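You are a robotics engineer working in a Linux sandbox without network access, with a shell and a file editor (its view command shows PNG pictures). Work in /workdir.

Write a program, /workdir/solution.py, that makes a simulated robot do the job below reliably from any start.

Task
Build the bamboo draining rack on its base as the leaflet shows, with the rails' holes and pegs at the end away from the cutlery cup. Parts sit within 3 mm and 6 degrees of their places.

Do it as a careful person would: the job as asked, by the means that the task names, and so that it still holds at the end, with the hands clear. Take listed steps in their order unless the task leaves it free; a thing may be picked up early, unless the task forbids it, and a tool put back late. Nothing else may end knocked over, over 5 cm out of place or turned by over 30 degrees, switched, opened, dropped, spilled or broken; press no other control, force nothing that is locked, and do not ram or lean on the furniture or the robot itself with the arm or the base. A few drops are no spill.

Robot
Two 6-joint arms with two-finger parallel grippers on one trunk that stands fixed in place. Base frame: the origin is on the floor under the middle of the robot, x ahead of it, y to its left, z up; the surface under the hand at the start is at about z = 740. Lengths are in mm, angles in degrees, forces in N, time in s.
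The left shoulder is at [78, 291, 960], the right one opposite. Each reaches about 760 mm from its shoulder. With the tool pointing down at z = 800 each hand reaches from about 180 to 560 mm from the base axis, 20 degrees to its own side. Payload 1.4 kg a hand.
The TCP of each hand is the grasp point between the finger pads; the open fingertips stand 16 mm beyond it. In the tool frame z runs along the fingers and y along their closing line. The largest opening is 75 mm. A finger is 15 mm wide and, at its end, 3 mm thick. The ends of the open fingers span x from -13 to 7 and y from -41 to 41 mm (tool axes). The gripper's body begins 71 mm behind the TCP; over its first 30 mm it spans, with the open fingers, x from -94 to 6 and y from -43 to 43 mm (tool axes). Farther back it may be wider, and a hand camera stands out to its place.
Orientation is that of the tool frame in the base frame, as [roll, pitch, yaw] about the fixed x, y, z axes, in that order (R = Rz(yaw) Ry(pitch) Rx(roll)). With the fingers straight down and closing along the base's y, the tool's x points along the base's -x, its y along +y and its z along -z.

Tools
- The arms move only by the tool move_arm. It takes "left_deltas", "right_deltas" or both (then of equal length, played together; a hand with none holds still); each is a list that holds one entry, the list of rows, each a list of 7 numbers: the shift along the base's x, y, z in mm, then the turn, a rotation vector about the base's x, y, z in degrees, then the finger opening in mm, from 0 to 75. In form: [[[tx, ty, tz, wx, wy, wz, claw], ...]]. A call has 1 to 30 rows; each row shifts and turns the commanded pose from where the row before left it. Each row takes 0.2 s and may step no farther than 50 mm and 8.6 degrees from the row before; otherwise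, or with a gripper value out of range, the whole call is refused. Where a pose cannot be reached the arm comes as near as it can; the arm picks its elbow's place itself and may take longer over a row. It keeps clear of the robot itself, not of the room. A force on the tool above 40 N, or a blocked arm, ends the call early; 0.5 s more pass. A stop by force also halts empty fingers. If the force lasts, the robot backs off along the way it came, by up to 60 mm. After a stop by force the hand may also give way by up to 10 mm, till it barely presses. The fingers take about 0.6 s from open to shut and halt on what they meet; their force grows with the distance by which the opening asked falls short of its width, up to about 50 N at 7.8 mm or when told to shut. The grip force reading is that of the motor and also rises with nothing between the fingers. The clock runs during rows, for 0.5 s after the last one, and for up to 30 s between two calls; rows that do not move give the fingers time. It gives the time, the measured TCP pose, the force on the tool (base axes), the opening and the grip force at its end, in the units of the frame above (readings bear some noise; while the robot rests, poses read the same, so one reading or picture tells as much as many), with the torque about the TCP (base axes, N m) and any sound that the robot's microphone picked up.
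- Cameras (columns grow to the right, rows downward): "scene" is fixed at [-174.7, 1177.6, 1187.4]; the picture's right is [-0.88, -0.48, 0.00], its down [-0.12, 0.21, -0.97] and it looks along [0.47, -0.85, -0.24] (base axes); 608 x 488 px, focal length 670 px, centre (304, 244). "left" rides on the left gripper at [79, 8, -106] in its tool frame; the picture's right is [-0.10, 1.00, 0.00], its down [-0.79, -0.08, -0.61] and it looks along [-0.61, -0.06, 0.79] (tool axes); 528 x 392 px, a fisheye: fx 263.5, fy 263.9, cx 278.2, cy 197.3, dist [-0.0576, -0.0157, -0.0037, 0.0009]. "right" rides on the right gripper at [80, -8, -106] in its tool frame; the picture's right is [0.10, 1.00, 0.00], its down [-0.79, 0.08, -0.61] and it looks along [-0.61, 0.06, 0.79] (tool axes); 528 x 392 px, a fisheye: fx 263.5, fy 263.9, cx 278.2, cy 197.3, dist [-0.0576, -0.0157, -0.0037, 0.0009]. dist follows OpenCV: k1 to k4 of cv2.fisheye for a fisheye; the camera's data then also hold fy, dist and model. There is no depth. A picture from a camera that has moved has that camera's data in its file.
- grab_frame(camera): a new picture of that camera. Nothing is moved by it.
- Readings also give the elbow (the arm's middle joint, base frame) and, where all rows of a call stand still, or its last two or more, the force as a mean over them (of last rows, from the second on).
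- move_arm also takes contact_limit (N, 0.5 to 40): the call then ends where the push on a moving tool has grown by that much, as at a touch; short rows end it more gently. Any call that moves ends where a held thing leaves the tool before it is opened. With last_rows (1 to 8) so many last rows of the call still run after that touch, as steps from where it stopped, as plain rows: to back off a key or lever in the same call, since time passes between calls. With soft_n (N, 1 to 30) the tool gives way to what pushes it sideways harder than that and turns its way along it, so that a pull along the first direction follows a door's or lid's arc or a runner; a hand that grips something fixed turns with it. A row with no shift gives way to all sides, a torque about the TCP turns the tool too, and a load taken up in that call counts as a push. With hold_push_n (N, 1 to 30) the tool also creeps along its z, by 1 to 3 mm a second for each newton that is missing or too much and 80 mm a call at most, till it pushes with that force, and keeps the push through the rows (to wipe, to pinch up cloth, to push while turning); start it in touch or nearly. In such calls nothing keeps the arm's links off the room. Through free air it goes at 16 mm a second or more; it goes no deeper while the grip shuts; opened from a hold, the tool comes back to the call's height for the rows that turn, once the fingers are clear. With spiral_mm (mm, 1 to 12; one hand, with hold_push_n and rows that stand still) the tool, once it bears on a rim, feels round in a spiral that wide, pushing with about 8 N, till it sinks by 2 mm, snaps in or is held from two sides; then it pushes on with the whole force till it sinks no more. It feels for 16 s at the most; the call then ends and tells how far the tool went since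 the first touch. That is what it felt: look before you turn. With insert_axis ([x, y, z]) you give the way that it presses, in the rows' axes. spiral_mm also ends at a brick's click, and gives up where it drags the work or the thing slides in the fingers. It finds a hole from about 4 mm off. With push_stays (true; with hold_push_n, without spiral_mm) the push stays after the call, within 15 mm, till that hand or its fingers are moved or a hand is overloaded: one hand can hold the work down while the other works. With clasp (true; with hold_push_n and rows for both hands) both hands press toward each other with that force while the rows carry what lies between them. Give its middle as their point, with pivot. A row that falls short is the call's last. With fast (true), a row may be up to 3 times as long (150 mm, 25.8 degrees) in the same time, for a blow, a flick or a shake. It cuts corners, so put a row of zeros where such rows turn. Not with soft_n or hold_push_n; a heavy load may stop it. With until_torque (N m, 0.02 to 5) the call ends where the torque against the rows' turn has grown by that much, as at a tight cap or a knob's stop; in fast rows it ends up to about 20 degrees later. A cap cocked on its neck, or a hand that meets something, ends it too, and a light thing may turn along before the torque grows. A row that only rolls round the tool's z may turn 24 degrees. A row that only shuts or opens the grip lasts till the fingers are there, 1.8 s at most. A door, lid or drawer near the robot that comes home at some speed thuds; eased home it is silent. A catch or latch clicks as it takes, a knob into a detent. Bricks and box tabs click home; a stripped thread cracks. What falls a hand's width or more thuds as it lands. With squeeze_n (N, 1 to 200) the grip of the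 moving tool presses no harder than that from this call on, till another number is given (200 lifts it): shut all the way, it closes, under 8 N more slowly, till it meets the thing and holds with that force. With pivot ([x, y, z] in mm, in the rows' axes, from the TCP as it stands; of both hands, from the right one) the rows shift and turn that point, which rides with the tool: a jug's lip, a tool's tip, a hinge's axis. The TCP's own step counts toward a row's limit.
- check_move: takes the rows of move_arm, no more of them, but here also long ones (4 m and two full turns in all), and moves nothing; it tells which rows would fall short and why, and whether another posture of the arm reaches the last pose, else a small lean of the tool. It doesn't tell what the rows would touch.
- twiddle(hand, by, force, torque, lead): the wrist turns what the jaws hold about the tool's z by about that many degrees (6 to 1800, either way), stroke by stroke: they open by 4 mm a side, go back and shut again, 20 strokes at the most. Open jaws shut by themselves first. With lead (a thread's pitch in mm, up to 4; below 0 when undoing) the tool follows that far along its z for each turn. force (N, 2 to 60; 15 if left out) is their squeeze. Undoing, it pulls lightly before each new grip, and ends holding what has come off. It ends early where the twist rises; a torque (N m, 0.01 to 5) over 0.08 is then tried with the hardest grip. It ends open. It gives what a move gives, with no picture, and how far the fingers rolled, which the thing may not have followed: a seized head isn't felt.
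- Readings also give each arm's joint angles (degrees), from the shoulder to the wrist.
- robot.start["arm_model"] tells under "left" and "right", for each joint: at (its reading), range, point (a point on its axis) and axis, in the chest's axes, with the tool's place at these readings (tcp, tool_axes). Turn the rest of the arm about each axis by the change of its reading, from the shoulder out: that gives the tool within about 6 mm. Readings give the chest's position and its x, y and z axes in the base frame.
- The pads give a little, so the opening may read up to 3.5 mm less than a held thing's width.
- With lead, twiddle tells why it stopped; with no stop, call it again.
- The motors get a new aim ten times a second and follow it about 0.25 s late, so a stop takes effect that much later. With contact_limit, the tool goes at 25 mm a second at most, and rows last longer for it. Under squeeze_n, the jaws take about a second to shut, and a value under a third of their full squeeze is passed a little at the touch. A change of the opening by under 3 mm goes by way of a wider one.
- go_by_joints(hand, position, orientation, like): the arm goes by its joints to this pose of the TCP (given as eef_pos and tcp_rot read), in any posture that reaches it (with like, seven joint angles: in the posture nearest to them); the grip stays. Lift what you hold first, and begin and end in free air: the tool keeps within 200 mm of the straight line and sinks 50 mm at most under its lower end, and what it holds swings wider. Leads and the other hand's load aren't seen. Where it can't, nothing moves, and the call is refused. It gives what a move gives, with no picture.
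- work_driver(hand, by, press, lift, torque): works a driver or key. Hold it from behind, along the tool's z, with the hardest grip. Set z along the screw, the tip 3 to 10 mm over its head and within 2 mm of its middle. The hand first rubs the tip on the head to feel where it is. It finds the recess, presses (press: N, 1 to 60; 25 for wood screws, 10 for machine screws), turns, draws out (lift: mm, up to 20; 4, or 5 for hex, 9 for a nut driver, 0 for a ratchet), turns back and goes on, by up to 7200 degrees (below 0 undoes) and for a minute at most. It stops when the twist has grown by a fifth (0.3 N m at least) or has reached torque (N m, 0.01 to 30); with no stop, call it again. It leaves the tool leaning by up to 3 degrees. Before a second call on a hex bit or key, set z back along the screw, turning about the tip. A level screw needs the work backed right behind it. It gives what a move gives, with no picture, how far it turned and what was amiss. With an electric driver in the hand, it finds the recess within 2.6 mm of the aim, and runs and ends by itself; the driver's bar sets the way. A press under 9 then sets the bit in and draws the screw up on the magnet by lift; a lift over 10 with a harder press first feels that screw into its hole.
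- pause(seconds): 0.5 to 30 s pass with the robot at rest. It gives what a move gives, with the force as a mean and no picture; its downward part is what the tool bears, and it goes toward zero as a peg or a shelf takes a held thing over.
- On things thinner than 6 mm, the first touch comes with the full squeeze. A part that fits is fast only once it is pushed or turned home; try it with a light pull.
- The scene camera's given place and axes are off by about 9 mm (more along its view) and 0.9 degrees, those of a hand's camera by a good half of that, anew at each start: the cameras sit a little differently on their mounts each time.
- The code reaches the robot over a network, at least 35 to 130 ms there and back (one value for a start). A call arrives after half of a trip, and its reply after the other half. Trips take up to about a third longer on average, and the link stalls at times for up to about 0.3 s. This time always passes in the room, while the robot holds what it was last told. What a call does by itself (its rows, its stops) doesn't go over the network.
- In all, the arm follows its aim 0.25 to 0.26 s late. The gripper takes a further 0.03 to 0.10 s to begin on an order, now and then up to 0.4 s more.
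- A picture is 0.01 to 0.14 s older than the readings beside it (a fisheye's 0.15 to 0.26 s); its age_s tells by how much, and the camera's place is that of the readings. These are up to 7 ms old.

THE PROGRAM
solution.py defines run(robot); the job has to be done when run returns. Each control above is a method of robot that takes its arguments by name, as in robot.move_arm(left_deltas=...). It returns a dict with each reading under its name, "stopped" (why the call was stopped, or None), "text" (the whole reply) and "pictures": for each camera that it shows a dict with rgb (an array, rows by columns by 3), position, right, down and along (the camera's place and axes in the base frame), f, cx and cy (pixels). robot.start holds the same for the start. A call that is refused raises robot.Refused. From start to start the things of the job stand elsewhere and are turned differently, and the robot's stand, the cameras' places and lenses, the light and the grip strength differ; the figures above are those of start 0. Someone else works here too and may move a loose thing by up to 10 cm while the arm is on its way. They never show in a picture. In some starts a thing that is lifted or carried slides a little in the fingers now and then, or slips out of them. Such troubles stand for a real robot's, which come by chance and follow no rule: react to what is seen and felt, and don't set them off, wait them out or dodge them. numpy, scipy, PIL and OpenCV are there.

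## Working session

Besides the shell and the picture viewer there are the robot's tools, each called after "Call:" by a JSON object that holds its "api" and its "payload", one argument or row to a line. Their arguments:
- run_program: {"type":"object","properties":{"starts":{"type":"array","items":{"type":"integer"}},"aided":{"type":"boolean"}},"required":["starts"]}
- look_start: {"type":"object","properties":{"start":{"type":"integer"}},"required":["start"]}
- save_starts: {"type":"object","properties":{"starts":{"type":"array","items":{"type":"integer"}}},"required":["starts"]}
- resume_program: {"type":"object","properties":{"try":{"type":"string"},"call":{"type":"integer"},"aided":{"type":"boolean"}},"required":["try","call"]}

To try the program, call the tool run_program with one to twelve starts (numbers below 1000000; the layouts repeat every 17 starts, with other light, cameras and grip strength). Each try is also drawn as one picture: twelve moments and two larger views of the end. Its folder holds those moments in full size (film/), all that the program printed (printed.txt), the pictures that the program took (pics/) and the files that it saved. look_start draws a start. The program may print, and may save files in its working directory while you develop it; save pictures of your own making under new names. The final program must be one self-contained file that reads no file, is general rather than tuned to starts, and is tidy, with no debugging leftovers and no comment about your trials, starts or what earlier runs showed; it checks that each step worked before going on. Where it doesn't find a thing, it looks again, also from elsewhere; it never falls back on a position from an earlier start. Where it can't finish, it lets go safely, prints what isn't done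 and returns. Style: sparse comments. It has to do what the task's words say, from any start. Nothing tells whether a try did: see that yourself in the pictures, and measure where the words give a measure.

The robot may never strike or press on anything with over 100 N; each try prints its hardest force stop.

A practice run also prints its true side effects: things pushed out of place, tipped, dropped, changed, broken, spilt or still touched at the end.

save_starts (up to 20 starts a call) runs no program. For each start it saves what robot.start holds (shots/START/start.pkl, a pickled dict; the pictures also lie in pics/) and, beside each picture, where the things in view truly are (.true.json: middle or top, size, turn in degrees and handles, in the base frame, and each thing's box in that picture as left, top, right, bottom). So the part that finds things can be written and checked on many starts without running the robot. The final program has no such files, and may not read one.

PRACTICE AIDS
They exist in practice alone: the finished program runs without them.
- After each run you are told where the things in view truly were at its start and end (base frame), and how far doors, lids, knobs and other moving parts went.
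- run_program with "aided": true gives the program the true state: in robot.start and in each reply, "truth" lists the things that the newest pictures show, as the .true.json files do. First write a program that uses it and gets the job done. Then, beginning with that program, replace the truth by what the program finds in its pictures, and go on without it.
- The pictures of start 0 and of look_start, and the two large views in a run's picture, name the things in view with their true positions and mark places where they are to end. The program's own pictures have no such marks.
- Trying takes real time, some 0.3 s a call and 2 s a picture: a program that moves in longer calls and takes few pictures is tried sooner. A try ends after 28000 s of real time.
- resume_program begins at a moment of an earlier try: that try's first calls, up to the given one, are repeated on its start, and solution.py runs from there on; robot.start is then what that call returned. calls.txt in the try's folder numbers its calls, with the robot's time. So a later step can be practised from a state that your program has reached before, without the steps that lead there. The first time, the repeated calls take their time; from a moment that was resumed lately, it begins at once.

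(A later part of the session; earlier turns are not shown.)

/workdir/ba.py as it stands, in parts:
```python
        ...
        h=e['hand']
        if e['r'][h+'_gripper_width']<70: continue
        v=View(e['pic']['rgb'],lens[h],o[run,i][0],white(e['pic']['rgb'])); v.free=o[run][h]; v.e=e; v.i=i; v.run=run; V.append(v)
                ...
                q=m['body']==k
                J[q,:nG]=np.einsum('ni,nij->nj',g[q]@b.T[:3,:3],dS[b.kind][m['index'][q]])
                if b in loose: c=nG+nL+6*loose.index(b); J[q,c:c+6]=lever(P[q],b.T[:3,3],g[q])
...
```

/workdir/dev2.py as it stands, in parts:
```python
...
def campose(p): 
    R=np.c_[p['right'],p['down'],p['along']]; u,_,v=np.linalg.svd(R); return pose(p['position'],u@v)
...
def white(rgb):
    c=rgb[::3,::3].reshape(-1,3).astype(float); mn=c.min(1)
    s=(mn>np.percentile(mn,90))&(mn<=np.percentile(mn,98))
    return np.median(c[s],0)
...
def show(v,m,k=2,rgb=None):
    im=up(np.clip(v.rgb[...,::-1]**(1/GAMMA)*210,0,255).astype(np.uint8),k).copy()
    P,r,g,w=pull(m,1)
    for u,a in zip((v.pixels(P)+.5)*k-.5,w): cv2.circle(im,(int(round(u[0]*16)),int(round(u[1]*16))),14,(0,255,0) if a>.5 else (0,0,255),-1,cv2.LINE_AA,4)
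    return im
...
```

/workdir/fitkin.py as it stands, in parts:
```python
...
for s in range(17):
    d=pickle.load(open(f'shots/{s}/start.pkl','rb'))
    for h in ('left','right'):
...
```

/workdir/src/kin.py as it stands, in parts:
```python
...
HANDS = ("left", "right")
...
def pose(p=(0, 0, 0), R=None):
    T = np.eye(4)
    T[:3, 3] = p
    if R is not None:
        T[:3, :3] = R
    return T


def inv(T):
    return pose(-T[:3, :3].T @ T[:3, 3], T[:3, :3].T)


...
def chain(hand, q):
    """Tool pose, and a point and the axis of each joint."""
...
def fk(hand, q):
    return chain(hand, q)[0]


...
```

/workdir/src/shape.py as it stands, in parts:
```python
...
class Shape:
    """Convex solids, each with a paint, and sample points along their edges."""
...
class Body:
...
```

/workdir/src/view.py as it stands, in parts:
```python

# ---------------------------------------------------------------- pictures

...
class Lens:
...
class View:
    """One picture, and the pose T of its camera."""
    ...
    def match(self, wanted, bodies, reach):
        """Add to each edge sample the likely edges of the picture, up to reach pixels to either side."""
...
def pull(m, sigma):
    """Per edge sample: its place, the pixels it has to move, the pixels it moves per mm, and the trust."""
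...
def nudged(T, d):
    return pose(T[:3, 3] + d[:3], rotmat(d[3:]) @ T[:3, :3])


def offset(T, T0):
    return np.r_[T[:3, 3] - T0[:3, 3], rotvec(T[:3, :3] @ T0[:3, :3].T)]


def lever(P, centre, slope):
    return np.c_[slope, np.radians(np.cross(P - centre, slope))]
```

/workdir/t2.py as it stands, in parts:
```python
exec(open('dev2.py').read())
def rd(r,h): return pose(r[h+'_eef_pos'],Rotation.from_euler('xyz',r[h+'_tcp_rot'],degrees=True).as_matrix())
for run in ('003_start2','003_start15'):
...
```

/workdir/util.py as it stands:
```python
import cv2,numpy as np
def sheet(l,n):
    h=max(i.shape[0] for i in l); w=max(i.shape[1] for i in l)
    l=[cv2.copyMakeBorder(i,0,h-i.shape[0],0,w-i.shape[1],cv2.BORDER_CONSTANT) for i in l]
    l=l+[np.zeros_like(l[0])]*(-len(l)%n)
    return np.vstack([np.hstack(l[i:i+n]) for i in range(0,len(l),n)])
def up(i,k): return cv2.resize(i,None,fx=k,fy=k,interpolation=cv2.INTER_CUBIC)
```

```bash
cd /workdir; cat > t3.py <<'E'
exec(open('dev2.py').read())
import sys
L=pickle.load(open(sys.argv[1],'rb'))
for tag in dict.fromkeys(l[0] for l in L):
  if tag in('home','step','band'): continue
  for h in HANDS:
    E=[l for l in L if l[0]==tag and l[1]==h]
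    print(tag,h,np.sqrt(np.mean([(l[4]-l[5])**2 for l in E],0)),np.sqrt(np.mean([offset(fk(h,l[4]),fk(h,l[5]))**2 for l in E],0)))
for l in L:
  if l[0]=='step' and l[1]=='left':
    F,p,a=chain('left',l[4]); J=np.r_[np.cross(a,F[:3,3]-p).T/1000,a.T]
    print(l[4]-l[2],l[5]-l[4],J.T@np.r_[l[6],l[7]])
E
python3 t3.py runs/004_start15/log.pkl
```

```text
ff0 left [0.24 0.14 0.39 0.36 0.25 0.21] [1.47 1.35 1.79 0.21 0.35 0.13]
ff0 right [0.2  0.22 0.26 0.2  0.21 0.12] [1.62 1.64 1.22 0.23 0.37 0.15]
ff1 left [0.13 0.11 0.34 0.4  0.39 0.13] [1.79 1.01 1.3  0.31 0.43 0.11]
ff1 right [0.15 0.13 0.22 0.32 0.21 0.15] [1.09 1.12 1.12 0.21 0.2  0.17]
ff2 left [0.18 0.1  0.32 0.14 0.37 0.1 ] [1.84 0.57 1.17 0.28 0.39 0.16]
ff2 right [0.18 0.06 0.12 0.25 0.28 0.14] [0.99 1.17 0.53 0.27 0.19 0.23]
ffslow0 left [0.28 0.17 0.21 0.29 0.26 0.29] [1.23 2.1  0.78 0.24 0.32 0.18]
ffslow0 right [0.09 0.21 0.27 0.2  0.16 0.18] [1.78 0.88 1.41 0.2  0.34 0.2 ]
ffslow1 left [0.11 0.17 0.31 0.32 0.27 0.16] [1.77 0.66 1.85 0.15 0.39 0.22]
ffslow1 right [0.17 0.15 0.14 0.27 0.21 0.12] [1.21 1.27 0.71 0.23 0.26 0.15]
ffslow2 left [0.17 0.13 0.27 0.23 0.22 0.09] [1.25 1.22 1.24 0.21 0.25 0.2 ]
ffslow2 right [0.08 0.13 0.08 0.09 0.18 0.08] [0.51 0.75 0.91 0.18 0.14 0.08]
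dither left [0.23 0.25 0.28 0.32 0.14 0.24] [1.43 1.78 1.23 0.1  0.33 0.1 ]
dither right [0.2  0.3  0.37 0.14 0.19 0.09] [1.25 1.3  1.25 0.22 0.17 0.14]
dither2 left [0.25 0.25 0.33 0.38 0.26 0.27] [1.27 1.43 0.97 0.14 0.32 0.23]
dither2 right [0.11 0.33 0.35 0.2  0.11 0.19] [0.91 1.1  1.44 0.19 0.21 0.13]
[ 0.   -0.01 -0.01  0.02  0.    0.  ] [ 0.5  -0.1  -0.15  0.22  0.36  0.36] [ 0.18 -0.03 -0.    0.02 -0.07  0.01]
[ 0.13 -0.01 -0.01  0.02  0.01  0.02] [ 0.47  0.01 -0.24  0.3   0.45  0.43] [-0.04  0.16 -0.09 -0.18  0.02 -0.03]
[ 0.11  0.01 -0.06  0.36  0.05 -0.08] [ 0.47  0.1  -0.28  0.04  0.5   0.62] [-0.31  0.07  0.82  0.67  0.11 -0.1 ]
[ 0.03  0.01 -0.03  0.03  0.01  0.03] [ 0.54  0.19 -0.34  0.11  0.6   0.69] [-0.14  0.74  1.28  0.68  0.07 -0.1 ]
[0. 0. 0. 0. 0. 0.] [ 0.64  0.29 -0.44  0.21  0.7   0.79] [-0.31  0.45  1.15  0.76  0.1  -0.04]
[ 0.13 -0.06  0.12 -0.16  0.02  0.02] [ 0.61  0.46 -0.66  0.47  0.78  0.87] [ 0.02  0.1   0.7   0.56 -0.02 -0.06]
[ 0.15  0.05 -0.08  0.24 -0.02  0.35] [ 0.56  0.51 -0.68  0.33  0.91  0.62] [-0.02 -0.14  0.55  0.55 -0.01 -0.05]
[ 0.01 -0.07  0.06  0.02  0.    0.01] [ 0.65  0.68 -0.84  0.41  1.    0.71] [-0.25  0.33  0.5   0.17  0.1  -0.08]
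[ 0.47  0.08 -0.32  0.4   0.61  0.07] [ 0.27  0.7  -0.61  0.12  0.5   0.73] [-0.3   0.66  1.66  1.08  0.06 -0.09]
[-0.04  0.08 -0.15  0.17 -0.02 -0.03] [ 0.41  0.71 -0.56  0.05  0.61  0.87] [ 0.28  0.69  1.91  1.29 -0.17 -0.03]
[ 0.06  0.06 -0.13 -0.03  0.05  0.15] [ 0.45  0.75 -0.53  0.18  0.66  0.82] [-0.29  0.66  1.71  1.11  0.1  -0.12]
[ 0.07  0.04  0.03 -0.07  0.02  0.07] [ 0.48  0.81 -0.66  0.35  0.75  0.85] [-0.07  0.75  2.13  1.46  0.01 -0.09]
[-0.05 -0.01 -0.03  0.04  0.01  0.05] [ 0.43  0.72 -0.53  0.21  0.63  0.69] [ 0.09  0.78  1.73  1.05 -0.08 -0.07]
[ 0.01  0.01 -0.01  0.    0.    0.01] [ 0.31  0.61 -0.42  0.1   0.53  0.58] [-0.03  0.5   1.7   1.2   0.01 -0.09]
[-0.09  0.06 -0.19  0.03 -0.01 -0.09] [ 0.3   0.46 -0.13 -0.03  0.44  0.57] [-0.34  0.81  1.91  1.22  0.11 -0.06]
[-0.01  0.02 -0.03  0.01 -0.   -0.  ] [ 0.2   0.34 -0.   -0.14  0.34  0.47] [-0.1   0.57  1.67  1.15  0.01 -0.02]
[-0.16 -0.06  0.04  0.01 -0.11 -0.06] [ 0.26  0.3   0.06 -0.25  0.36  0.43] [ 0.07 -0.23 -0.75 -0.48 -0.06  0.09]
[-0.04 -0.09  0.12 -0.12  0.02  0.05] [ 0.2   0.29  0.04 -0.22  0.23  0.28] [ 0.02 -0.68 -1.67 -1.07 -0.02 -0.02]
[-0.07  0.09 -0.09  0.1  -0.03 -0.06] [ 0.17  0.1   0.23 -0.42  0.16  0.24] [ 0.33  0.18  0.05 -0.07 -0.13  0.09]
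[-0.01 -0.01  0.01 -0.   -0.   -0.01] [ 0.08  0.01  0.32 -0.52  0.06  0.15] [-0.07  0.09 -0.26 -0.27 -0.    0.07]
[-0.11  0.    0.04 -0.05 -0.   -0.01] [ 0.09 -0.1   0.38 -0.57 -0.04  0.06] [ 0.6  -0.06  0.    0.04 -0.28  0.11]
[-0.22 -0.02 -0.   -0.19 -0.08 -0.02] [ 0.21 -0.18  0.48 -0.48 -0.05 -0.02] [ 0.04 -0.46 -1.28 -0.84  0.02  0.08]
[ 0.01  0.09 -0.11  0.13  0.09  0.01] [ 0.1  -0.36  0.69 -0.72 -0.24 -0.13] [ 0.39 -0.32 -0.87 -0.54 -0.13  0.09]
[-0.09 -0.1   0.11 -0.02 -0.02 -0.08] [ 0.09 -0.37  0.67 -0.8  -0.32 -0.15] [ 0.04 -0.34 -0.72 -0.41 -0.05  0.09]
```

```bash
cd /workdir; cat > solution.py <<'E'
import numpy as np, pickle
def run(robot):
    log=[]
    def mv(tag,l,r,**k):
        o=robot.move_arm(left_deltas=[[[*map(float,x),75] for x in l]],right_deltas=[[[*map(float,x),75] for x in r]],**k)
        log.append((tag,o['time'],*[np.r_[np.delete(o[h+'_joint angles'],2),o[h+'_eef_pos']] for h in('left','right')]))
    mv('go',[[10,0,-10,0,0,0]]*5,[[20,20,-15,0,0,0]]*5)
    a=np.array([0,12,-20,3,3,0.]); b=np.array([0,0,-25,0,0,0.])
    for n in (1,8):
        for i in range(12):
            mv(f'down{n}',[a/n]*n,[b/n]*n); mv(f'up{n}',[-a/n]*n,[-b/n]*n)
    mv('x',[a/4]*4,[b/4]*4)
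    for i in range(4): mv('zero',[a*0],[b*0])
    for i in range(14): mv('tiny',[a*.002*(-1)**i],[b*.002*(-1)**i])
    pickle.dump(log,open('log.pkl','wb'))
E
```

```text
(no output)
```

Call:
{"api": "run_program", "payload": {
  "starts": [15],
  "aided": true
}}

```text
start 15: the program ran to its end; ended at 88 s after 68 calls; force stops 0; side effects: none; picture: runs/005_start15/film.png
truly, at the start (base frame, mm): bamboo end piece middle [526.0, -334.0, 762.0], turned -11.0 degrees; drilled bamboo rail middle [404.0, 275.0, 768.0], turned 0.0 degrees; brown peg middle [469.0, -140.0, 794.0], turned 90.0 degrees; brown peg middle [524.0, -140.0, 794.0], turned 90.0 degrees; brown peg middle [469.0, -190.0, 794.0], turned 90.0 degrees; bamboo end piece middle [302.0, -151.0, 774.0], turned 180.0 degrees; drilled bamboo rail middle [404.0, 350.0, 768.0], turned 0.0 degrees; brown peg middle [524.0, -190.0, 794.0], turned 90.0 degrees; brown peg middle [469.0, -240.0, 794.0], turned 90.0 degrees; brown peg middle [524.0, -240.0, 794.0], turned 90.0 degrees; cutlery cup middle [314.0, -260.0, 794.0], turned -90.0 degrees; cup divider middle [389.0, -260.0, 804.0], turned -90.0 degrees; white parts board middle [404.0, 65.0, 755.0], turned -90.0 degrees; rack base middle [424.0, 65.0, 760.0], turned -90.0 degrees
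truly, at the end (base frame, mm): bamboo end piece middle [526.0, -334.0, 762.0], turned -11.0 degrees; drilled bamboo rail middle [404.0, 275.0, 768.0], turned 0.0 degrees; brown peg middle [469.0, -140.0, 794.0], turned 90.0 degrees; brown peg middle [524.0, -140.0, 794.0], turned 90.0 degrees; brown peg middle [469.0, -190.0, 794.0], turned 90.0 degrees; bamboo end piece middle [302.0, -151.0, 774.0], turned 180.0 degrees; drilled bamboo rail middle [404.0, 350.0, 768.0], turned 0.0 degrees; brown peg middle [524.0, -190.0, 794.0], turned 90.0 degrees; brown peg middle [469.0, -240.0, 794.0], turned 90.0 degrees; cutlery cup middle [314.0, -260.0, 794.0], turned -90.0 degrees; cup divider middle [389.0, -260.0, 804.0], turned -90.0 degrees; rack base middle [424.0, 65.0, 760.0], turned -90.0 degrees; white parts board middle [404.0, 65.0, 755.0], turned -90.0 degrees; rack leaflet middle [702.0, 17.0, 873.0], turned -98.0 degrees
```

```bash
cd /workdir; python3 -c "
import pickle,numpy as np
np.set_printoptions(precision=1,suppress=True,linewidth=200)
L=pickle.load(open('runs/005_start15/log.pkl','rb'))
for tags in (('down1','down8'),('x','zero','tiny')):
  E=[l for l in L if l[0] in tags]
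  for l in E: print(l[0],*[' '.join('%3d'%round(v*10) for v in l[k]-E[0][k])+' |' for k in(2,3)])
"
```

```text
down1   0   0   0   0   0   0   0   0   0 |   0   0   0   0   0   0   0   0   0 |
down1   2  -6   3  -7   0   0   8 -18  18 |   0   0   4  -3   0   1  -2   5 -13 |
down1   3  -3   3  -9   0   0  10 -23  -2 |   0   0   7  -5   0   1 -10   6 -24 |
down1   5  -6   4  -9   1   2   2 -33  13 |   1   0   6  -3   0   2 -11  12 -23 |
down1   3  -2   5  -6   0   1  -5 -15 -13 |   2   0   5  -3   0   3  -4  19 -16 |
down1   4  -1   4  -7   0   1  -2 -23 -11 |   1   0  -1   3   0   3   0  11   6 |
down1   1  -2   3  -8  -1  -2  16 -14  -3 |   2   0  -3   3   0   3   8  13  12 |
down1   2   0   2  -6   0   2   8 -17 -10 |   2   0   0   1   0   3   5  14   3 |
down1   1  -4   2  -6   1   0  14 -14   9 |   3   0   2  -2   0   4   9  19  -6 |
down1   2 -10   6  -5   1   1  -4 -10  31 |   0   2  -3   1   0   3  14   0   2 |
down1   1  -7   7  -7   1  -1   2  -6  12 |   2   2   0   0   0   4   6  14  -5 |
down1   1 -13  12 -10   0   0  -4   1  25 |   2   2  -2   6   0   4  -9  18   5 |
down8   3  -3   7  -8   0   2  -6 -13  -9 |   0   2   3   2   0   3 -23  12 -17 |
down8   1  -4   4  -8   0   2  12 -13   2 |   2   2   1   1   0   4  -1  20 -10 |
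down8   0   0   3  -7   0   1  16  -9 -16 |   1   2   3   1   0   3 -15  15 -15 |
down8   3  -1   2  -5   1   1   4 -16  -7 |   2   1   3   2   0   4 -15  19 -12 |
down8   1  -1   3  -6   0   0   6 -12  -9 |   1   1   0   2   1   3  -5  11  -6 |
down8   2  -2   2  -8   0   0  13 -21  -3 |   3   2   1   1   1   4  -4  20  -9 |
down8   1  -3   3  -7   0   1  10 -14   1 |   1   1   1   2   1   4  -5  10  -7 |
down8   3   1   3  -7   1   1   3 -17 -21 |   0   1   2   2   1   3 -15   8 -12 |
down8   0  -1   3  -8   0   1  15  -8 -15 |   1   1   2   0   1   4  -4  10 -10 |
down8   2  -5   5  -9   0   1   7 -18   5 |   2   1  -1   3   1   4  -2  18  -1 |
down8   1  -2   6 -11   0   0  12 -16 -16 |   1   1  -1   3   1   3   1  10   1 |
down8   2   1   5 -10   0   0   5 -15 -31 |   1   1   2   0   1   3  -8  12 -13 |
x   0   0   0   0   0   0   0   0   0 |   0   0   0   0   0   0   0   0   0 |
zero   0   0   0   0   0   0   0   0   1 |   0   0   0   0   0   0  -1   0   0 |
zero   0   0   0   0   0   0   0   0   0 |   0   0   0   0   0   0  -1   0  -1 |
zero   0   0   0   0   0   0   0   0   0 |   0   0   0   0   0   0  -2   0  -1 |
zero   0   0   0   0   0   0   0   1   0 |   0   0   0   0   0   0  -2   0  -1 |
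tiny   0   1   0   0   0   0   3   2  -7 |   0   0   0   0   0   0  -2   0  -2 |
tiny   0   1   0   0   0   0   2   2  -7 |   0   0   0   0   0   0  -3   0  -2 |
tiny   0   1   0   0   0   0   2   2  -7 |   0   0   0   0   0   0  -3   0  -3 |
tiny   0   1   0   0   0   0   3   2  -7 |   0   1   1   0   0   0  -3   0  -3 |
tiny   0   1   0  -1   0   0   3  -1  -8 |   0   1   1   0   0   0  -4   0  -3 |
tiny   0   1   0   1   0   0   1   2  -6 |   0   1   1   0   0   0  -4   0  -4 |
tiny   0   1   0   0   0   0   2   2  -7 |   0   1   1   0   0   0  -4   1  -4 |
tiny   0   2   0   0   0   0   2   2  -7 |   0   1   1   0   0   0  -4   1  -5 |
tiny   0   1   0   0   0   0  -1  -1  -7 |   0   1   4  -2   0   0 -15   2 -19 |
tiny   0   2   0   0   0   0   1   1  -8 |   0   1   4  -2   0   0 -16   3 -19 |
tiny   0   2   0   0   0   0   1   2  -8 |  -1   0   5  -3   0   0 -16   2 -22 |
tiny   0   2   0   0   0   0   3   2  -9 |  -1   0   8  -5   0   0 -22   2 -32 |
tiny   0   3  -1   0   0   0   0   4 -15 |  -1   1   8  -5   0  -1 -24   0 -33 |
tiny   0   3  -1   0   0   0   1   4 -15 |  -1   1   8  -5   0  -1 -25  -1 -33 |
```

```bash
cd /workdir
cat > fing.py <<'E'
exec(open('dev2.py').read())
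from scipy.spatial import cKDTree
SPREAD[0]=(1,.3,.4)
F=dict(x0=6,x1=6,i0=0,i1=4,t0=3,t1=9,z1=-5,t2=27,z2=-45,t3=29,z3=-57,b0=-4,b2=-50,zt=16,ib=0,dx=0,dz=0)
def finger(f,s):
    g=type('o',(),f)
    def sec(z,t,):
        a=(16-z)/73; x=g.x0+(g.x1-g.x0)*a; i=g.i0+(g.i1-g.i0)*a; b=g.b0+(g.b2-g.b0)*(16-z)/61
        return [(xx+s*g.dx,s*y,z+s*g.dz) for xx in(x,b) for y in(i+g.ib*xx/50,t)]
    return Shape([('hand',np.array(sec(g.zt,g.t0)+sec(g.z1,g.t1))),('hand',np.array(sec(g.z1,g.t1)+sec(g.z2,g.t2)+sec(g.z3,g.t3)))],1.53,lambda P:(P[:,2]>-38)|(P[:,0]>0)&(np.abs(P[:,1])>20))
def rd(r,h): return pose(r[h+'_eef_pos'],Rotation.from_euler('xyz',r[h+'_tcp_rot'],degrees=True).as_matrix())
M={};V=[];M0={h:[] for h in HANDS}
for s in range(17):
    d=pickle.load(open(f'shots/{s}/start.pkl','rb'))
    if s==0: lens=Lens(d['pictures']['left'])
    for h in HANDS:
        p=d['pictures'][h]; M[s,h]=inv(rd(d,h))@campose(p); M0[h].append(M[s,h]); v=View(p['rgb'],lens,None,white(p['rgb'])); v.k=(s,h); v.w=d[h+'_gripper_width']; V.append(v)
M0={h:nudged(M0[h][0],np.mean([offset(m,M0[h][0]) for m in M0[h]],0)) for h in HANDS}; print(M0)
for s in (2,15):
    for i,e in enumerate(pickle.load(open(f'runs/003_start{s}/log.pkl','rb'))):
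        h=e['hand']; w=e['r'][h+'_gripper_width']
        if w<70 or i%8==0: v=View(e['pic']['rgb'],lens,None,white(e['pic']['rgb'])); v.k=(s,h); v.w=w; V.append(v)
keys=list(F); F0=dict(F); mk=list(M); nG=len(keys); N=nG+6*len(mk)
for it,(reach,sg) in enumerate([(40,20),(30,14),(20,9),(15,6),(10,4),(8,3),(6,2),(6,1.5),(4,1.2),(4,1)]+[(3,.8)]*8):
    S=[finger(F,s) for s in(-1,1)]; dS=[np.zeros((len(a.edges),3,nG)) for a in S]
    for j,key in enumerate(keys):
        for k,s in enumerate((-1,1)):
            b=finger({**F,key:F[key]+.004},s); f=lambda e:np.c_[e[:,:3],e[:,6:9]+e[:,9:12]]
            d,i=cKDTree(f(b.edges)).query(f(S[k].edges)); dS[k][:,:,j]=(b.edges[i,:3]-S[k].edges[:,:3])*(d<.02)[:,None]/.004
    H=np.zeros((N,N)); y=np.zeros(N); tot=np.zeros(3)
    for v in V:
        v.T=M[v.k]; B=[Body('f',S[k],pose((0,s*v.w/2,0))) for k,s in enumerate((-1,1))]
        m=v.match(B,B,reach); v.m=m; P,r,g,w=pull(m,sg); w=w*m['weight']/max(1,sg/2)**2; J=np.zeros((len(P),N))
        c=nG+6*mk.index(v.k); J[:,c:c+6]=-lever(P,v.T[:3,3],g)
        for k in(0,1): q=m['body']==k; J[q,:nG]=np.einsum('ni,nij->nj',g[q],dS[k][m['index'][q]])
        H+=J.T@(J*w[:,None]); y+=J.T@(w*r); tot+=[m['weight'].sum(),w.sum(),(w*r*r).sum()]
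    pw=np.array([1/{'zt':.3}.get(k,5 if it>1 else .01)**2 for k in keys])*.25; H[range(nG),range(nG)]+=pw; y[:nG]-=pw*[F[k]-F0[k] for k in keys]
    for j,k in enumerate(mk):
        c=np.arange(6)+nG+6*j; pw=.25/np.repeat([4,.3],3)**2; H[c,c]+=pw; y[c]-=pw*offset(M[k],M0[k[1]])
    d=np.linalg.solve(H,y)
    for j,k in enumerate(keys): F[k]+=d[j]
    for j,k in enumerate(mk): M[k]=nudged(M[k],d[nG+6*j:][:6])
print(tot[1]/tot[0],np.sqrt(tot[2]/tot[1])); print({k:round(float(x),2) for k,x in F.items()})
O=np.array([offset(M[k],M0[k[1]]) for k in mk]); print(O.mean(0),O.std(0),np.abs(O).max(0))
for k in mk:
    if k[0] in(2,15): print(k,offset(M[k],M0[k[1]]))
cv2.imwrite('v/a.png',sheet([show(v,v.m,2)[280:660,180:900] for v in (V[0],V[21],V[36],V[37])],2))
E
python3 fing.py
```

```text
{'left': array([[  -0.1 ,   -0.79,   -0.61,   79.44],
       [   1.  ,   -0.08,   -0.06,    7.65],
       [   0.  ,   -0.61,    0.79, -106.73],
       [   0.  ,    0.  ,    0.  ,    1.  ]]), 'right': array([[   0.1 ,   -0.79,   -0.61,   79.61],
       [   1.  ,    0.08,    0.06,   -7.92],
       [   0.  ,   -0.61,    0.79, -106.36],
       [   0.  ,    0.  ,    0.  ,    1.  ]])}
0.6898602099052495 0.5040345850987239
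{'x0': 6.14, 'x1': 7.06, 'i0': -0.42, 'i1': 3.0, 't0': 2.66, 't1': 7.12, 'z1': -11.34, 't2': 22.85, 'z2': -50.83, 't3': 23.19, 'z3': -62.13, 'b0': -6.1, 'b2': -60.01, 'zt': 15.47, 'ib': 0.02, 'dx': 0.26, 'dz': -0.37}
[ 0.21 -0.09  2.88 -0.22  0.04 -0.06] [4.54 3.84 5.12 0.51 0.27 0.38] [ 8.56 12.41 10.71  1.8   0.96  1.31]
(2, 'left') [-8.43  4.34  3.5   0.08 -0.2   0.1 ]
(2, 'right') [-2.33  1.9   1.71 -0.49  0.05 -0.27]
(15, 'left') [-5.26  4.43  7.87 -1.8   0.47 -1.31]
(15, 'right') [ 3.99 -3.73  4.23 -0.21  0.    0.28]
```

View /workdir/v/a.png

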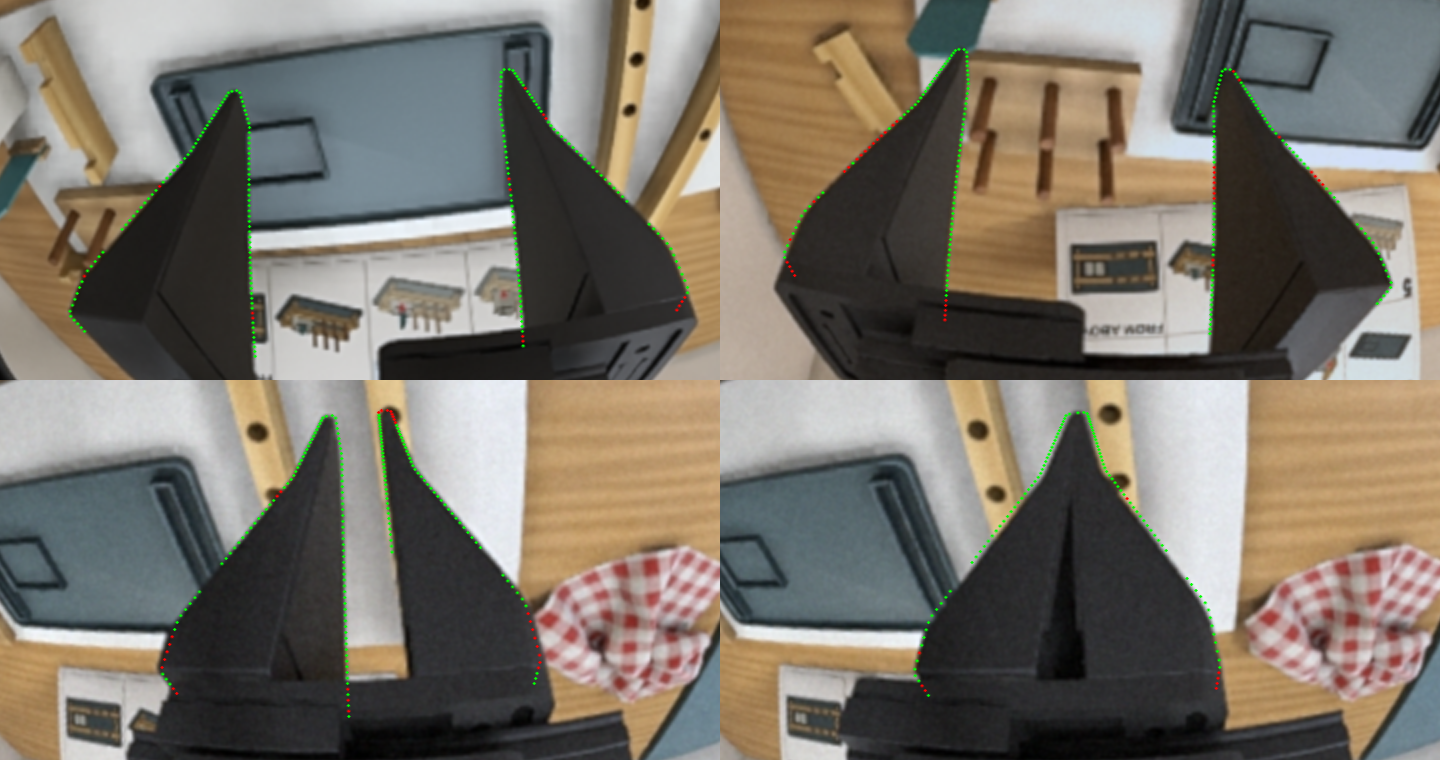

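```bash
cd /workdir && ls -la . src && wc -l src/*.py *.py
```

```text
.:
total 10404
drwxr-xr-x  8 agent agent     4096 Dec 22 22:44 .
drwxr-xr-x 22 root  root      4096 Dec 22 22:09 ..
-rw-r--r--  1 agent agent     3903 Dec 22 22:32 ba.py
-rw-r--r--  1 agent agent     1797 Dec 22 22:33 cal1.py
-rw-r--r--  1 agent agent     1967 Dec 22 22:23 dev1.py
-rw-r--r--  1 agent agent     2576 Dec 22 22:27 dev2.py
-rw-r--r--  1 agent agent     3272 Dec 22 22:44 fing.py
-rw-r--r--  1 agent agent     1434 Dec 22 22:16 fitkin.py
-rw-r--r--  1 agent agent     2639 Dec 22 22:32 geo.py
-rw-r--r--  1 agent agent 10508916 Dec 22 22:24 loc1.pkl
-rw-r--r--  1 agent agent    47376 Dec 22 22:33 loc2.pkl
-rw-r--r--  1 agent agent      874 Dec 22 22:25 ortho.py
drwxr-xr-x  2 agent agent     4096 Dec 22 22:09 pics
drwxr-xr-x  7 agent agent     4096 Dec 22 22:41 runs
drwxr-xr-x 19 agent agent     4096 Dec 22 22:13 shots
-rw-r--r--  1 agent agent      751 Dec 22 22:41 solution.py
drwxr-xr-x  2 agent agent     4096 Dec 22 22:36 src
drwxr-xr-x  3 agent agent     4096 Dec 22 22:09 start0
-rw-r--r--  1 agent agent     1082 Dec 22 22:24 t1.py
-rw-r--r--  1 agent agent      581 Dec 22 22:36 t2.py
-rw-r--r--  1 agent agent      532 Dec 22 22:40 t3.py
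-rw-r--r--  1 agent agent     1879 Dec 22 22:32 tomo.py
-rw-r--r--  1 agent agent      385 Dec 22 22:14 util.py
drwxr-xr-x  2 agent agent     4096 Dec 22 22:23 v

src:
total 40
drwxr-xr-x 2 agent agent 4096 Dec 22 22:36 .
drwxr-xr-x 8 agent agent 4096 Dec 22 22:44 ..
-rw-r--r-- 1 agent agent 2520 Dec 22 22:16 explore1.py
-rw-r--r-- 1 agent agent 2122 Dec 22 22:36 explore2.py
-rw-r--r-- 1 agent agent 3508 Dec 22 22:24 kin.py
-rw-r--r-- 1 agent agent 1098 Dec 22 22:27 paint.py
-rw-r--r-- 1 agent agent 4474 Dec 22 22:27 shape.py
-rw-r--r-- 1 agent agent 7427 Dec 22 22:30 view.py
   39 src/explore1.py
   41 src/explore2.py
  123 src/kin.py
   22 src/paint.py
   95 src/shape.py
  152 src/view.py
   67 ba.py
   24 cal1.py
   38 dev1.py
   51 dev2.py
   47 fing.py
   28 fitkin.py
   20 geo.py
   15 ortho.py
   15 solution.py
   20 t1.py
   10 t2.py
   12 t3.py
   28 tomo.py
    7 util.py
  854 total
```

```bash
cd /workdir && cat src/kin.py src/paint.py src/shape.py
```

```text
import numpy as np
import cv2
from scipy import ndimage
from scipy.optimize import least_squares
from scipy.spatial import ConvexHull
from scipy.spatial.transform import Rotation

HANDS = ("left", "right")
SIDE = {"left": 1.0, "right": -1.0}
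Q_MIN = np.array([-148.0, -88.0, 15.0, -88.0, 2.0, -118.0])
Q_MAX = np.array([173.0, 118.0, 175.0, 88.0, 178.0, 118.0])


# ---------------------------------------------------------------- poses and kinematics

def rx(a):
    c, s = np.cos(np.radians(a)), np.sin(np.radians(a))
    return np.array([[1, 0, 0], [0, c, -s], [0, s, c]])


def ry(a):
    c, s = np.cos(np.radians(a)), np.sin(np.radians(a))
    return np.array([[c, 0, s], [0, 1, 0], [-s, 0, c]])


def rz(a):
    c, s = np.cos(np.radians(a)), np.sin(np.radians(a))
    return np.array([[c, -s, 0], [s, c, 0], [0, 0, 1]])


def pose(p=(0, 0, 0), R=None):
    T = np.eye(4)
    T[:3, 3] = p
    if R is not None:
        T[:3, :3] = R
    return T


def inv(T):
    return pose(-T[:3, :3].T @ T[:3, 3], T[:3, :3].T)


def apply(T, P):
    return np.asarray(P, float) @ T[:3, :3].T + T[:3, 3]


def unit(v):
    v = np.asarray(v, float)
    return v / np.maximum(np.linalg.norm(v, axis=-1, keepdims=True), 1e-12)


def rotvec(R):
    return Rotation.from_matrix(R[:3, :3]).as_rotvec(degrees=True)


def rotmat(w):
    return cv2.Rodrigues(np.radians(np.asarray(w, float)))[0]


def shifted(T, d):
    return pose(T[:3, 3] + d, T[:3, :3])


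def raised(T, dz):
    return shifted(T, np.array([0, 0, dz]))


def wrap(a):
    return (a + 180.0) % 360.0 - 180.0


def chain(hand, q):
    """Tool pose, and a point and the axis of each joint."""
    s = SIDE[hand]
    p1 = np.array([60.0, 300.0 * s, 960.0])
    A = rz(-s * q[0])
    pitch = A[:, 1]
    p2 = p1 + 20.0 * A[:, 0]
    A = A @ ry(q[1])
    p3 = p2 + 264.0 * A[:, 2]
    A = A @ ry(q[2])
    p4 = p3 + A @ (-60.0, 0.0, 245.0)
    A = A @ ry(q[3])
    p5 = p4 + 74.0 * A[:, 2]
    side = -s * A[:, 0]
    A = A @ rx(-s * (q[4] - 90.0)) @ rz(-s * q[5])
    T = pose(p5 + A @ (44.0, 0.0, 166.3), A)
    return T, np.array([p1, p2, p3, p4, p5, p5]), np.array([(0, 0, -s), pitch, pitch, pitch, side, -s * A[:, 2]])


def fk(hand, q):
    return chain(hand, q)[0]


def ik(hand, T):
    """Joint angles for a tool pose, whatever their limits; None if it is too far."""
    s = SIDE[hand]
    w = T[:3, 3] - T[:3, :3] @ (44.0, 0.0, 166.3) - (60.0, 300.0 * s, 960.0)
    turn = np.degrees(np.arctan2(w[1], w[0]))
    B = rz(-turn) @ T[:3, :3]
    phi = np.arctan2(B[0, 2], B[2, 2]) % (2 * np.pi)
    q5 = 90.0 + s * np.degrees(np.arcsin(np.clip(B[1, 2], -1, 1)))
    q6 = -s * np.degrees(np.arctan2(B[1, 0], B[1, 1]))
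    r = np.hypot(w[0], w[1]) - 20.0 - 74.0 * np.sin(phi)
    z = w[2] - 74.0 * np.cos(phi)
    upper, fore = 264.0, np.hypot(60.0, 245.0)
    c = (r * r + z * z - upper ** 2 - fore ** 2) / (2 * upper * fore)
    if abs(c) > 1:
        return None
    bend = np.arccos(c)
    q2 = np.degrees(np.arctan2(r, z) - np.arctan2(fore * np.sin(bend), upper + fore * c))
    q3 = np.degrees(bend + np.arctan2(60.0, 245.0))
    return np.array([-s * turn, q2, q3, np.degrees(phi) - q2 - q3, q5, q6])


def slack(q):
    """Degrees left to the nearest joint limit."""
    return -99.0 if q is None else float(min((q - Q_MIN).min(), (Q_MAX - q).min()))


def tool(p, yaw=0.0, tilt=0.0, roll=0.0):
    """Fingers down, camera looking along yaw; tilt swings the fingers away from the camera."""
    return pose(p, rz(yaw) @ rx(roll) @ ry(180.0 - tilt))

PAINT = {
    "other": ((-0.7, 0.09, 0.1), (0, 0, 0), (1.0, 0.15, 0.2)),
    "table": ((-0.6, 0.24, 0.38), (-0.35, 0.02, 0.0), (0.4, 0.06, 0.11)),
    "board": ((-0.2, 0.01, 0.01), (-0.65, 0.08, 0.12), (0.35, 0.05, 0.07)),
    "base": ((-0.85, -0.14, -0.05), (-0.65, -0.04, 0), (0.4, 0.07, 0.06)),
    "shade": ((-1.1, -0.15, -0.05), (0, 0, 0), (0.45, 0.06, 0.06)),
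    "inside": ((-0.6, 0.02, 0.05), (0, 0, 0), (0.5, 0.05, 0.07)),
    "bamboo": ((-0.23, 0.17, 0.35), (-0.6, 0.05, 0.1), (0.3, 0.06, 0.11)),
    "hole": ((-1.6, 0.3, 0.55), (0, 0, 0), (0.6, 0.13, 0.3)),
    "block": ((-0.45, 0.19, 0.32), (-0.45, 0.0, 0.0), (0.3, 0.06, 0.1)),
    "peg": ((-0.95, 0.37, 0.4), (-0.35, 0.05, 0.14), (0.3, 0.08, 0.14)),
    "cup": ((-0.07, 0.01, 0.01), (-0.4, 0.02, 0.03), (0.35, 0.05, 0.07)),
    "divider": ((-0.7, -0.36, -0.04), (-0.3, 0, 0), (0.3, 0.16, 0.08)),
    "hand": ((-1.6, 0.03, 0.0), (0, 0, 0), (0.5, 0.08, 0.1)),
}
PAINTS = list(PAINT)
TONE, SHADE, SPREAD = (np.array([v[i] for v in PAINT.values()], np.float32) for i in range(3))
PIXEL_SHIFT = 0.0
FIELD = 61.0
GAMMA = 2.2
CHROMA = 4.0


# ---------------------------------------------------------------- shapes

def box(x0, x1, y0, y1, z0, z1):
    return np.array([(x, y, z) for x in (x0, x1) for y in (y0, y1) for z in (z0, z1)], float)


def cylinder(x, y, r, z0, z1, n=20):
    a = np.arange(n) * 2 * np.pi / n
    r = r * 2 / (1 + np.cos(np.pi / n))
    return np.array([(x + r * np.cos(t), y + r * np.sin(t), z) for t in a for z in (z0, z1)])


def walls(x, y, a, b, section):
    """Four walls round an opening of half-sizes a and b; section lists (outward, z) corners."""
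    t = max(o for o, _ in section)
    return [np.array([(x + e * (a + t), y + s * (b + o), z) if long else (x + s * (a + o), y + e * (b + t), z)
                      for e in (-1, 1) for o, z in section]) for s in (-1, 1) for long in (True, False)]


class Shape:
    """Convex solids, each with a paint, and sample points along their edges."""

    def __init__(self, solids, step=4.0, keep=None):
        planes, self.first, paints, rows = [], [], [], []
        for paint, corners in solids:
            hull = ConvexHull(corners)
            eq = hull.equations
            own = eq[np.unique(eq.round(4), axis=0, return_index=True)[1]]
            self.first.append(len(planes))
            planes += list(own)
            paints.append(PAINTS.index(paint))
            for i, tri in enumerate(hull.simplices):
                for k, j in enumerate(hull.neighbors[i]):
                    if j > i and eq[i, :3] @ eq[j, :3] < 0.9999:
                        a, b = corners[np.delete(tri, k)]
                        length = np.linalg.norm(b - a)
                        n = max(1, int(round(length / step)), 3 * (length > 8))
                        rows += [[*(a + (b - a) * (m + 0.5) / n), *unit(b - a), *eq[i, :3], *eq[j, :3],
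                                  length / n, len(paints) - 1] for m in range(n)]
        self.planes = np.array(planes, np.float32)
        self.paints = np.array(paints)
        self.owner = np.searchsorted(self.first, np.arange(len(planes)), "right") - 1
        corners = np.vstack([c for _, c in solids])
        self.lo, self.hi = corners.min(0), corners.max(0)
        rows = np.array(rows)
        self.points = rows[:, :3]
        P, n1, n2 = rows[:, :3], rows[:, 6:9], rows[:, 9:12]
        ok = np.minimum(self.distance(P + 0.3 * n1 - 0.1 * n2), self.distance(P + 0.3 * n2 - 0.1 * n1)) > 0
        ok |= self.paints[rows[:, 13].astype(int)] == PAINTS.index("hole")
        if keep:
            ok &= keep(P)
        self.edges = rows[ok]

    def distance(self, P):
        d = np.asarray(P, np.float32) @ self.planes[:, :3].T + self.planes[:, 3]
        return np.maximum.reduceat(d, self.first, axis=1).min(1)

    def cast(self, o, d):
        """For rays from o: which of them hit, how far, and the paint and normal there."""
        with np.errstate(divide="ignore", invalid="ignore"):
            a, b = (self.lo - o) / d, (self.hi - o) / d
            far = np.maximum(a, b).min(1)
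            idx = np.flatnonzero((np.minimum(a, b).max(1) <= far) & (far > 0))
            den = d[idx].astype(np.float32) @ self.planes[:, :3].T
            t = -(self.planes[:, :3] @ o + self.planes[:, 3]).astype(np.float32) / den
        entry = np.where(den < 0, t, -np.inf)
        if not len(idx):
            return idx, np.zeros(0), np.zeros(0, int), np.zeros((0, 3))
        t_in = np.maximum.reduceat(entry, self.first, axis=1)
        t_out = np.minimum.reduceat(np.where(den >= 0, t, np.inf), self.first, axis=1)
        t_in[~((t_in < t_out) & (t_in > 0))] = np.inf
        solid, depth = t_in.argmin(1), t_in.min(1)
        hit = np.isfinite(depth)
        face = np.where(self.owner == solid[hit, None], entry[hit], -np.inf).argmax(1)
        return idx[hit], depth[hit], self.paints[solid[hit]], self.planes[face, :3]


class Body:
    def __init__(self, kind, shape, T):
        self.kind, self.shape, self.T = kind, shape, T


def cast(bodies, origin, rays):
    """Depth, body number, paint and upward share of the normal where each ray ends."""
    n = len(rays)
    depth, who, paint, up = np.full(n, np.inf), np.full(n, -1), np.zeros(n, int), np.zeros(n)
    for k, body in enumerate(bodies):
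        R = body.T[:3, :3]
        idx, t, p, normal = body.shape.cast((origin - body.T[:3, 3]) @ R, rays @ R)
        m = t < depth[idx]
        idx = idx[m]
        depth[idx], who[idx], paint[idx], up[idx] = t[m], k, p[m], normal[m] @ R[2]
    return depth, who, paint, up
```

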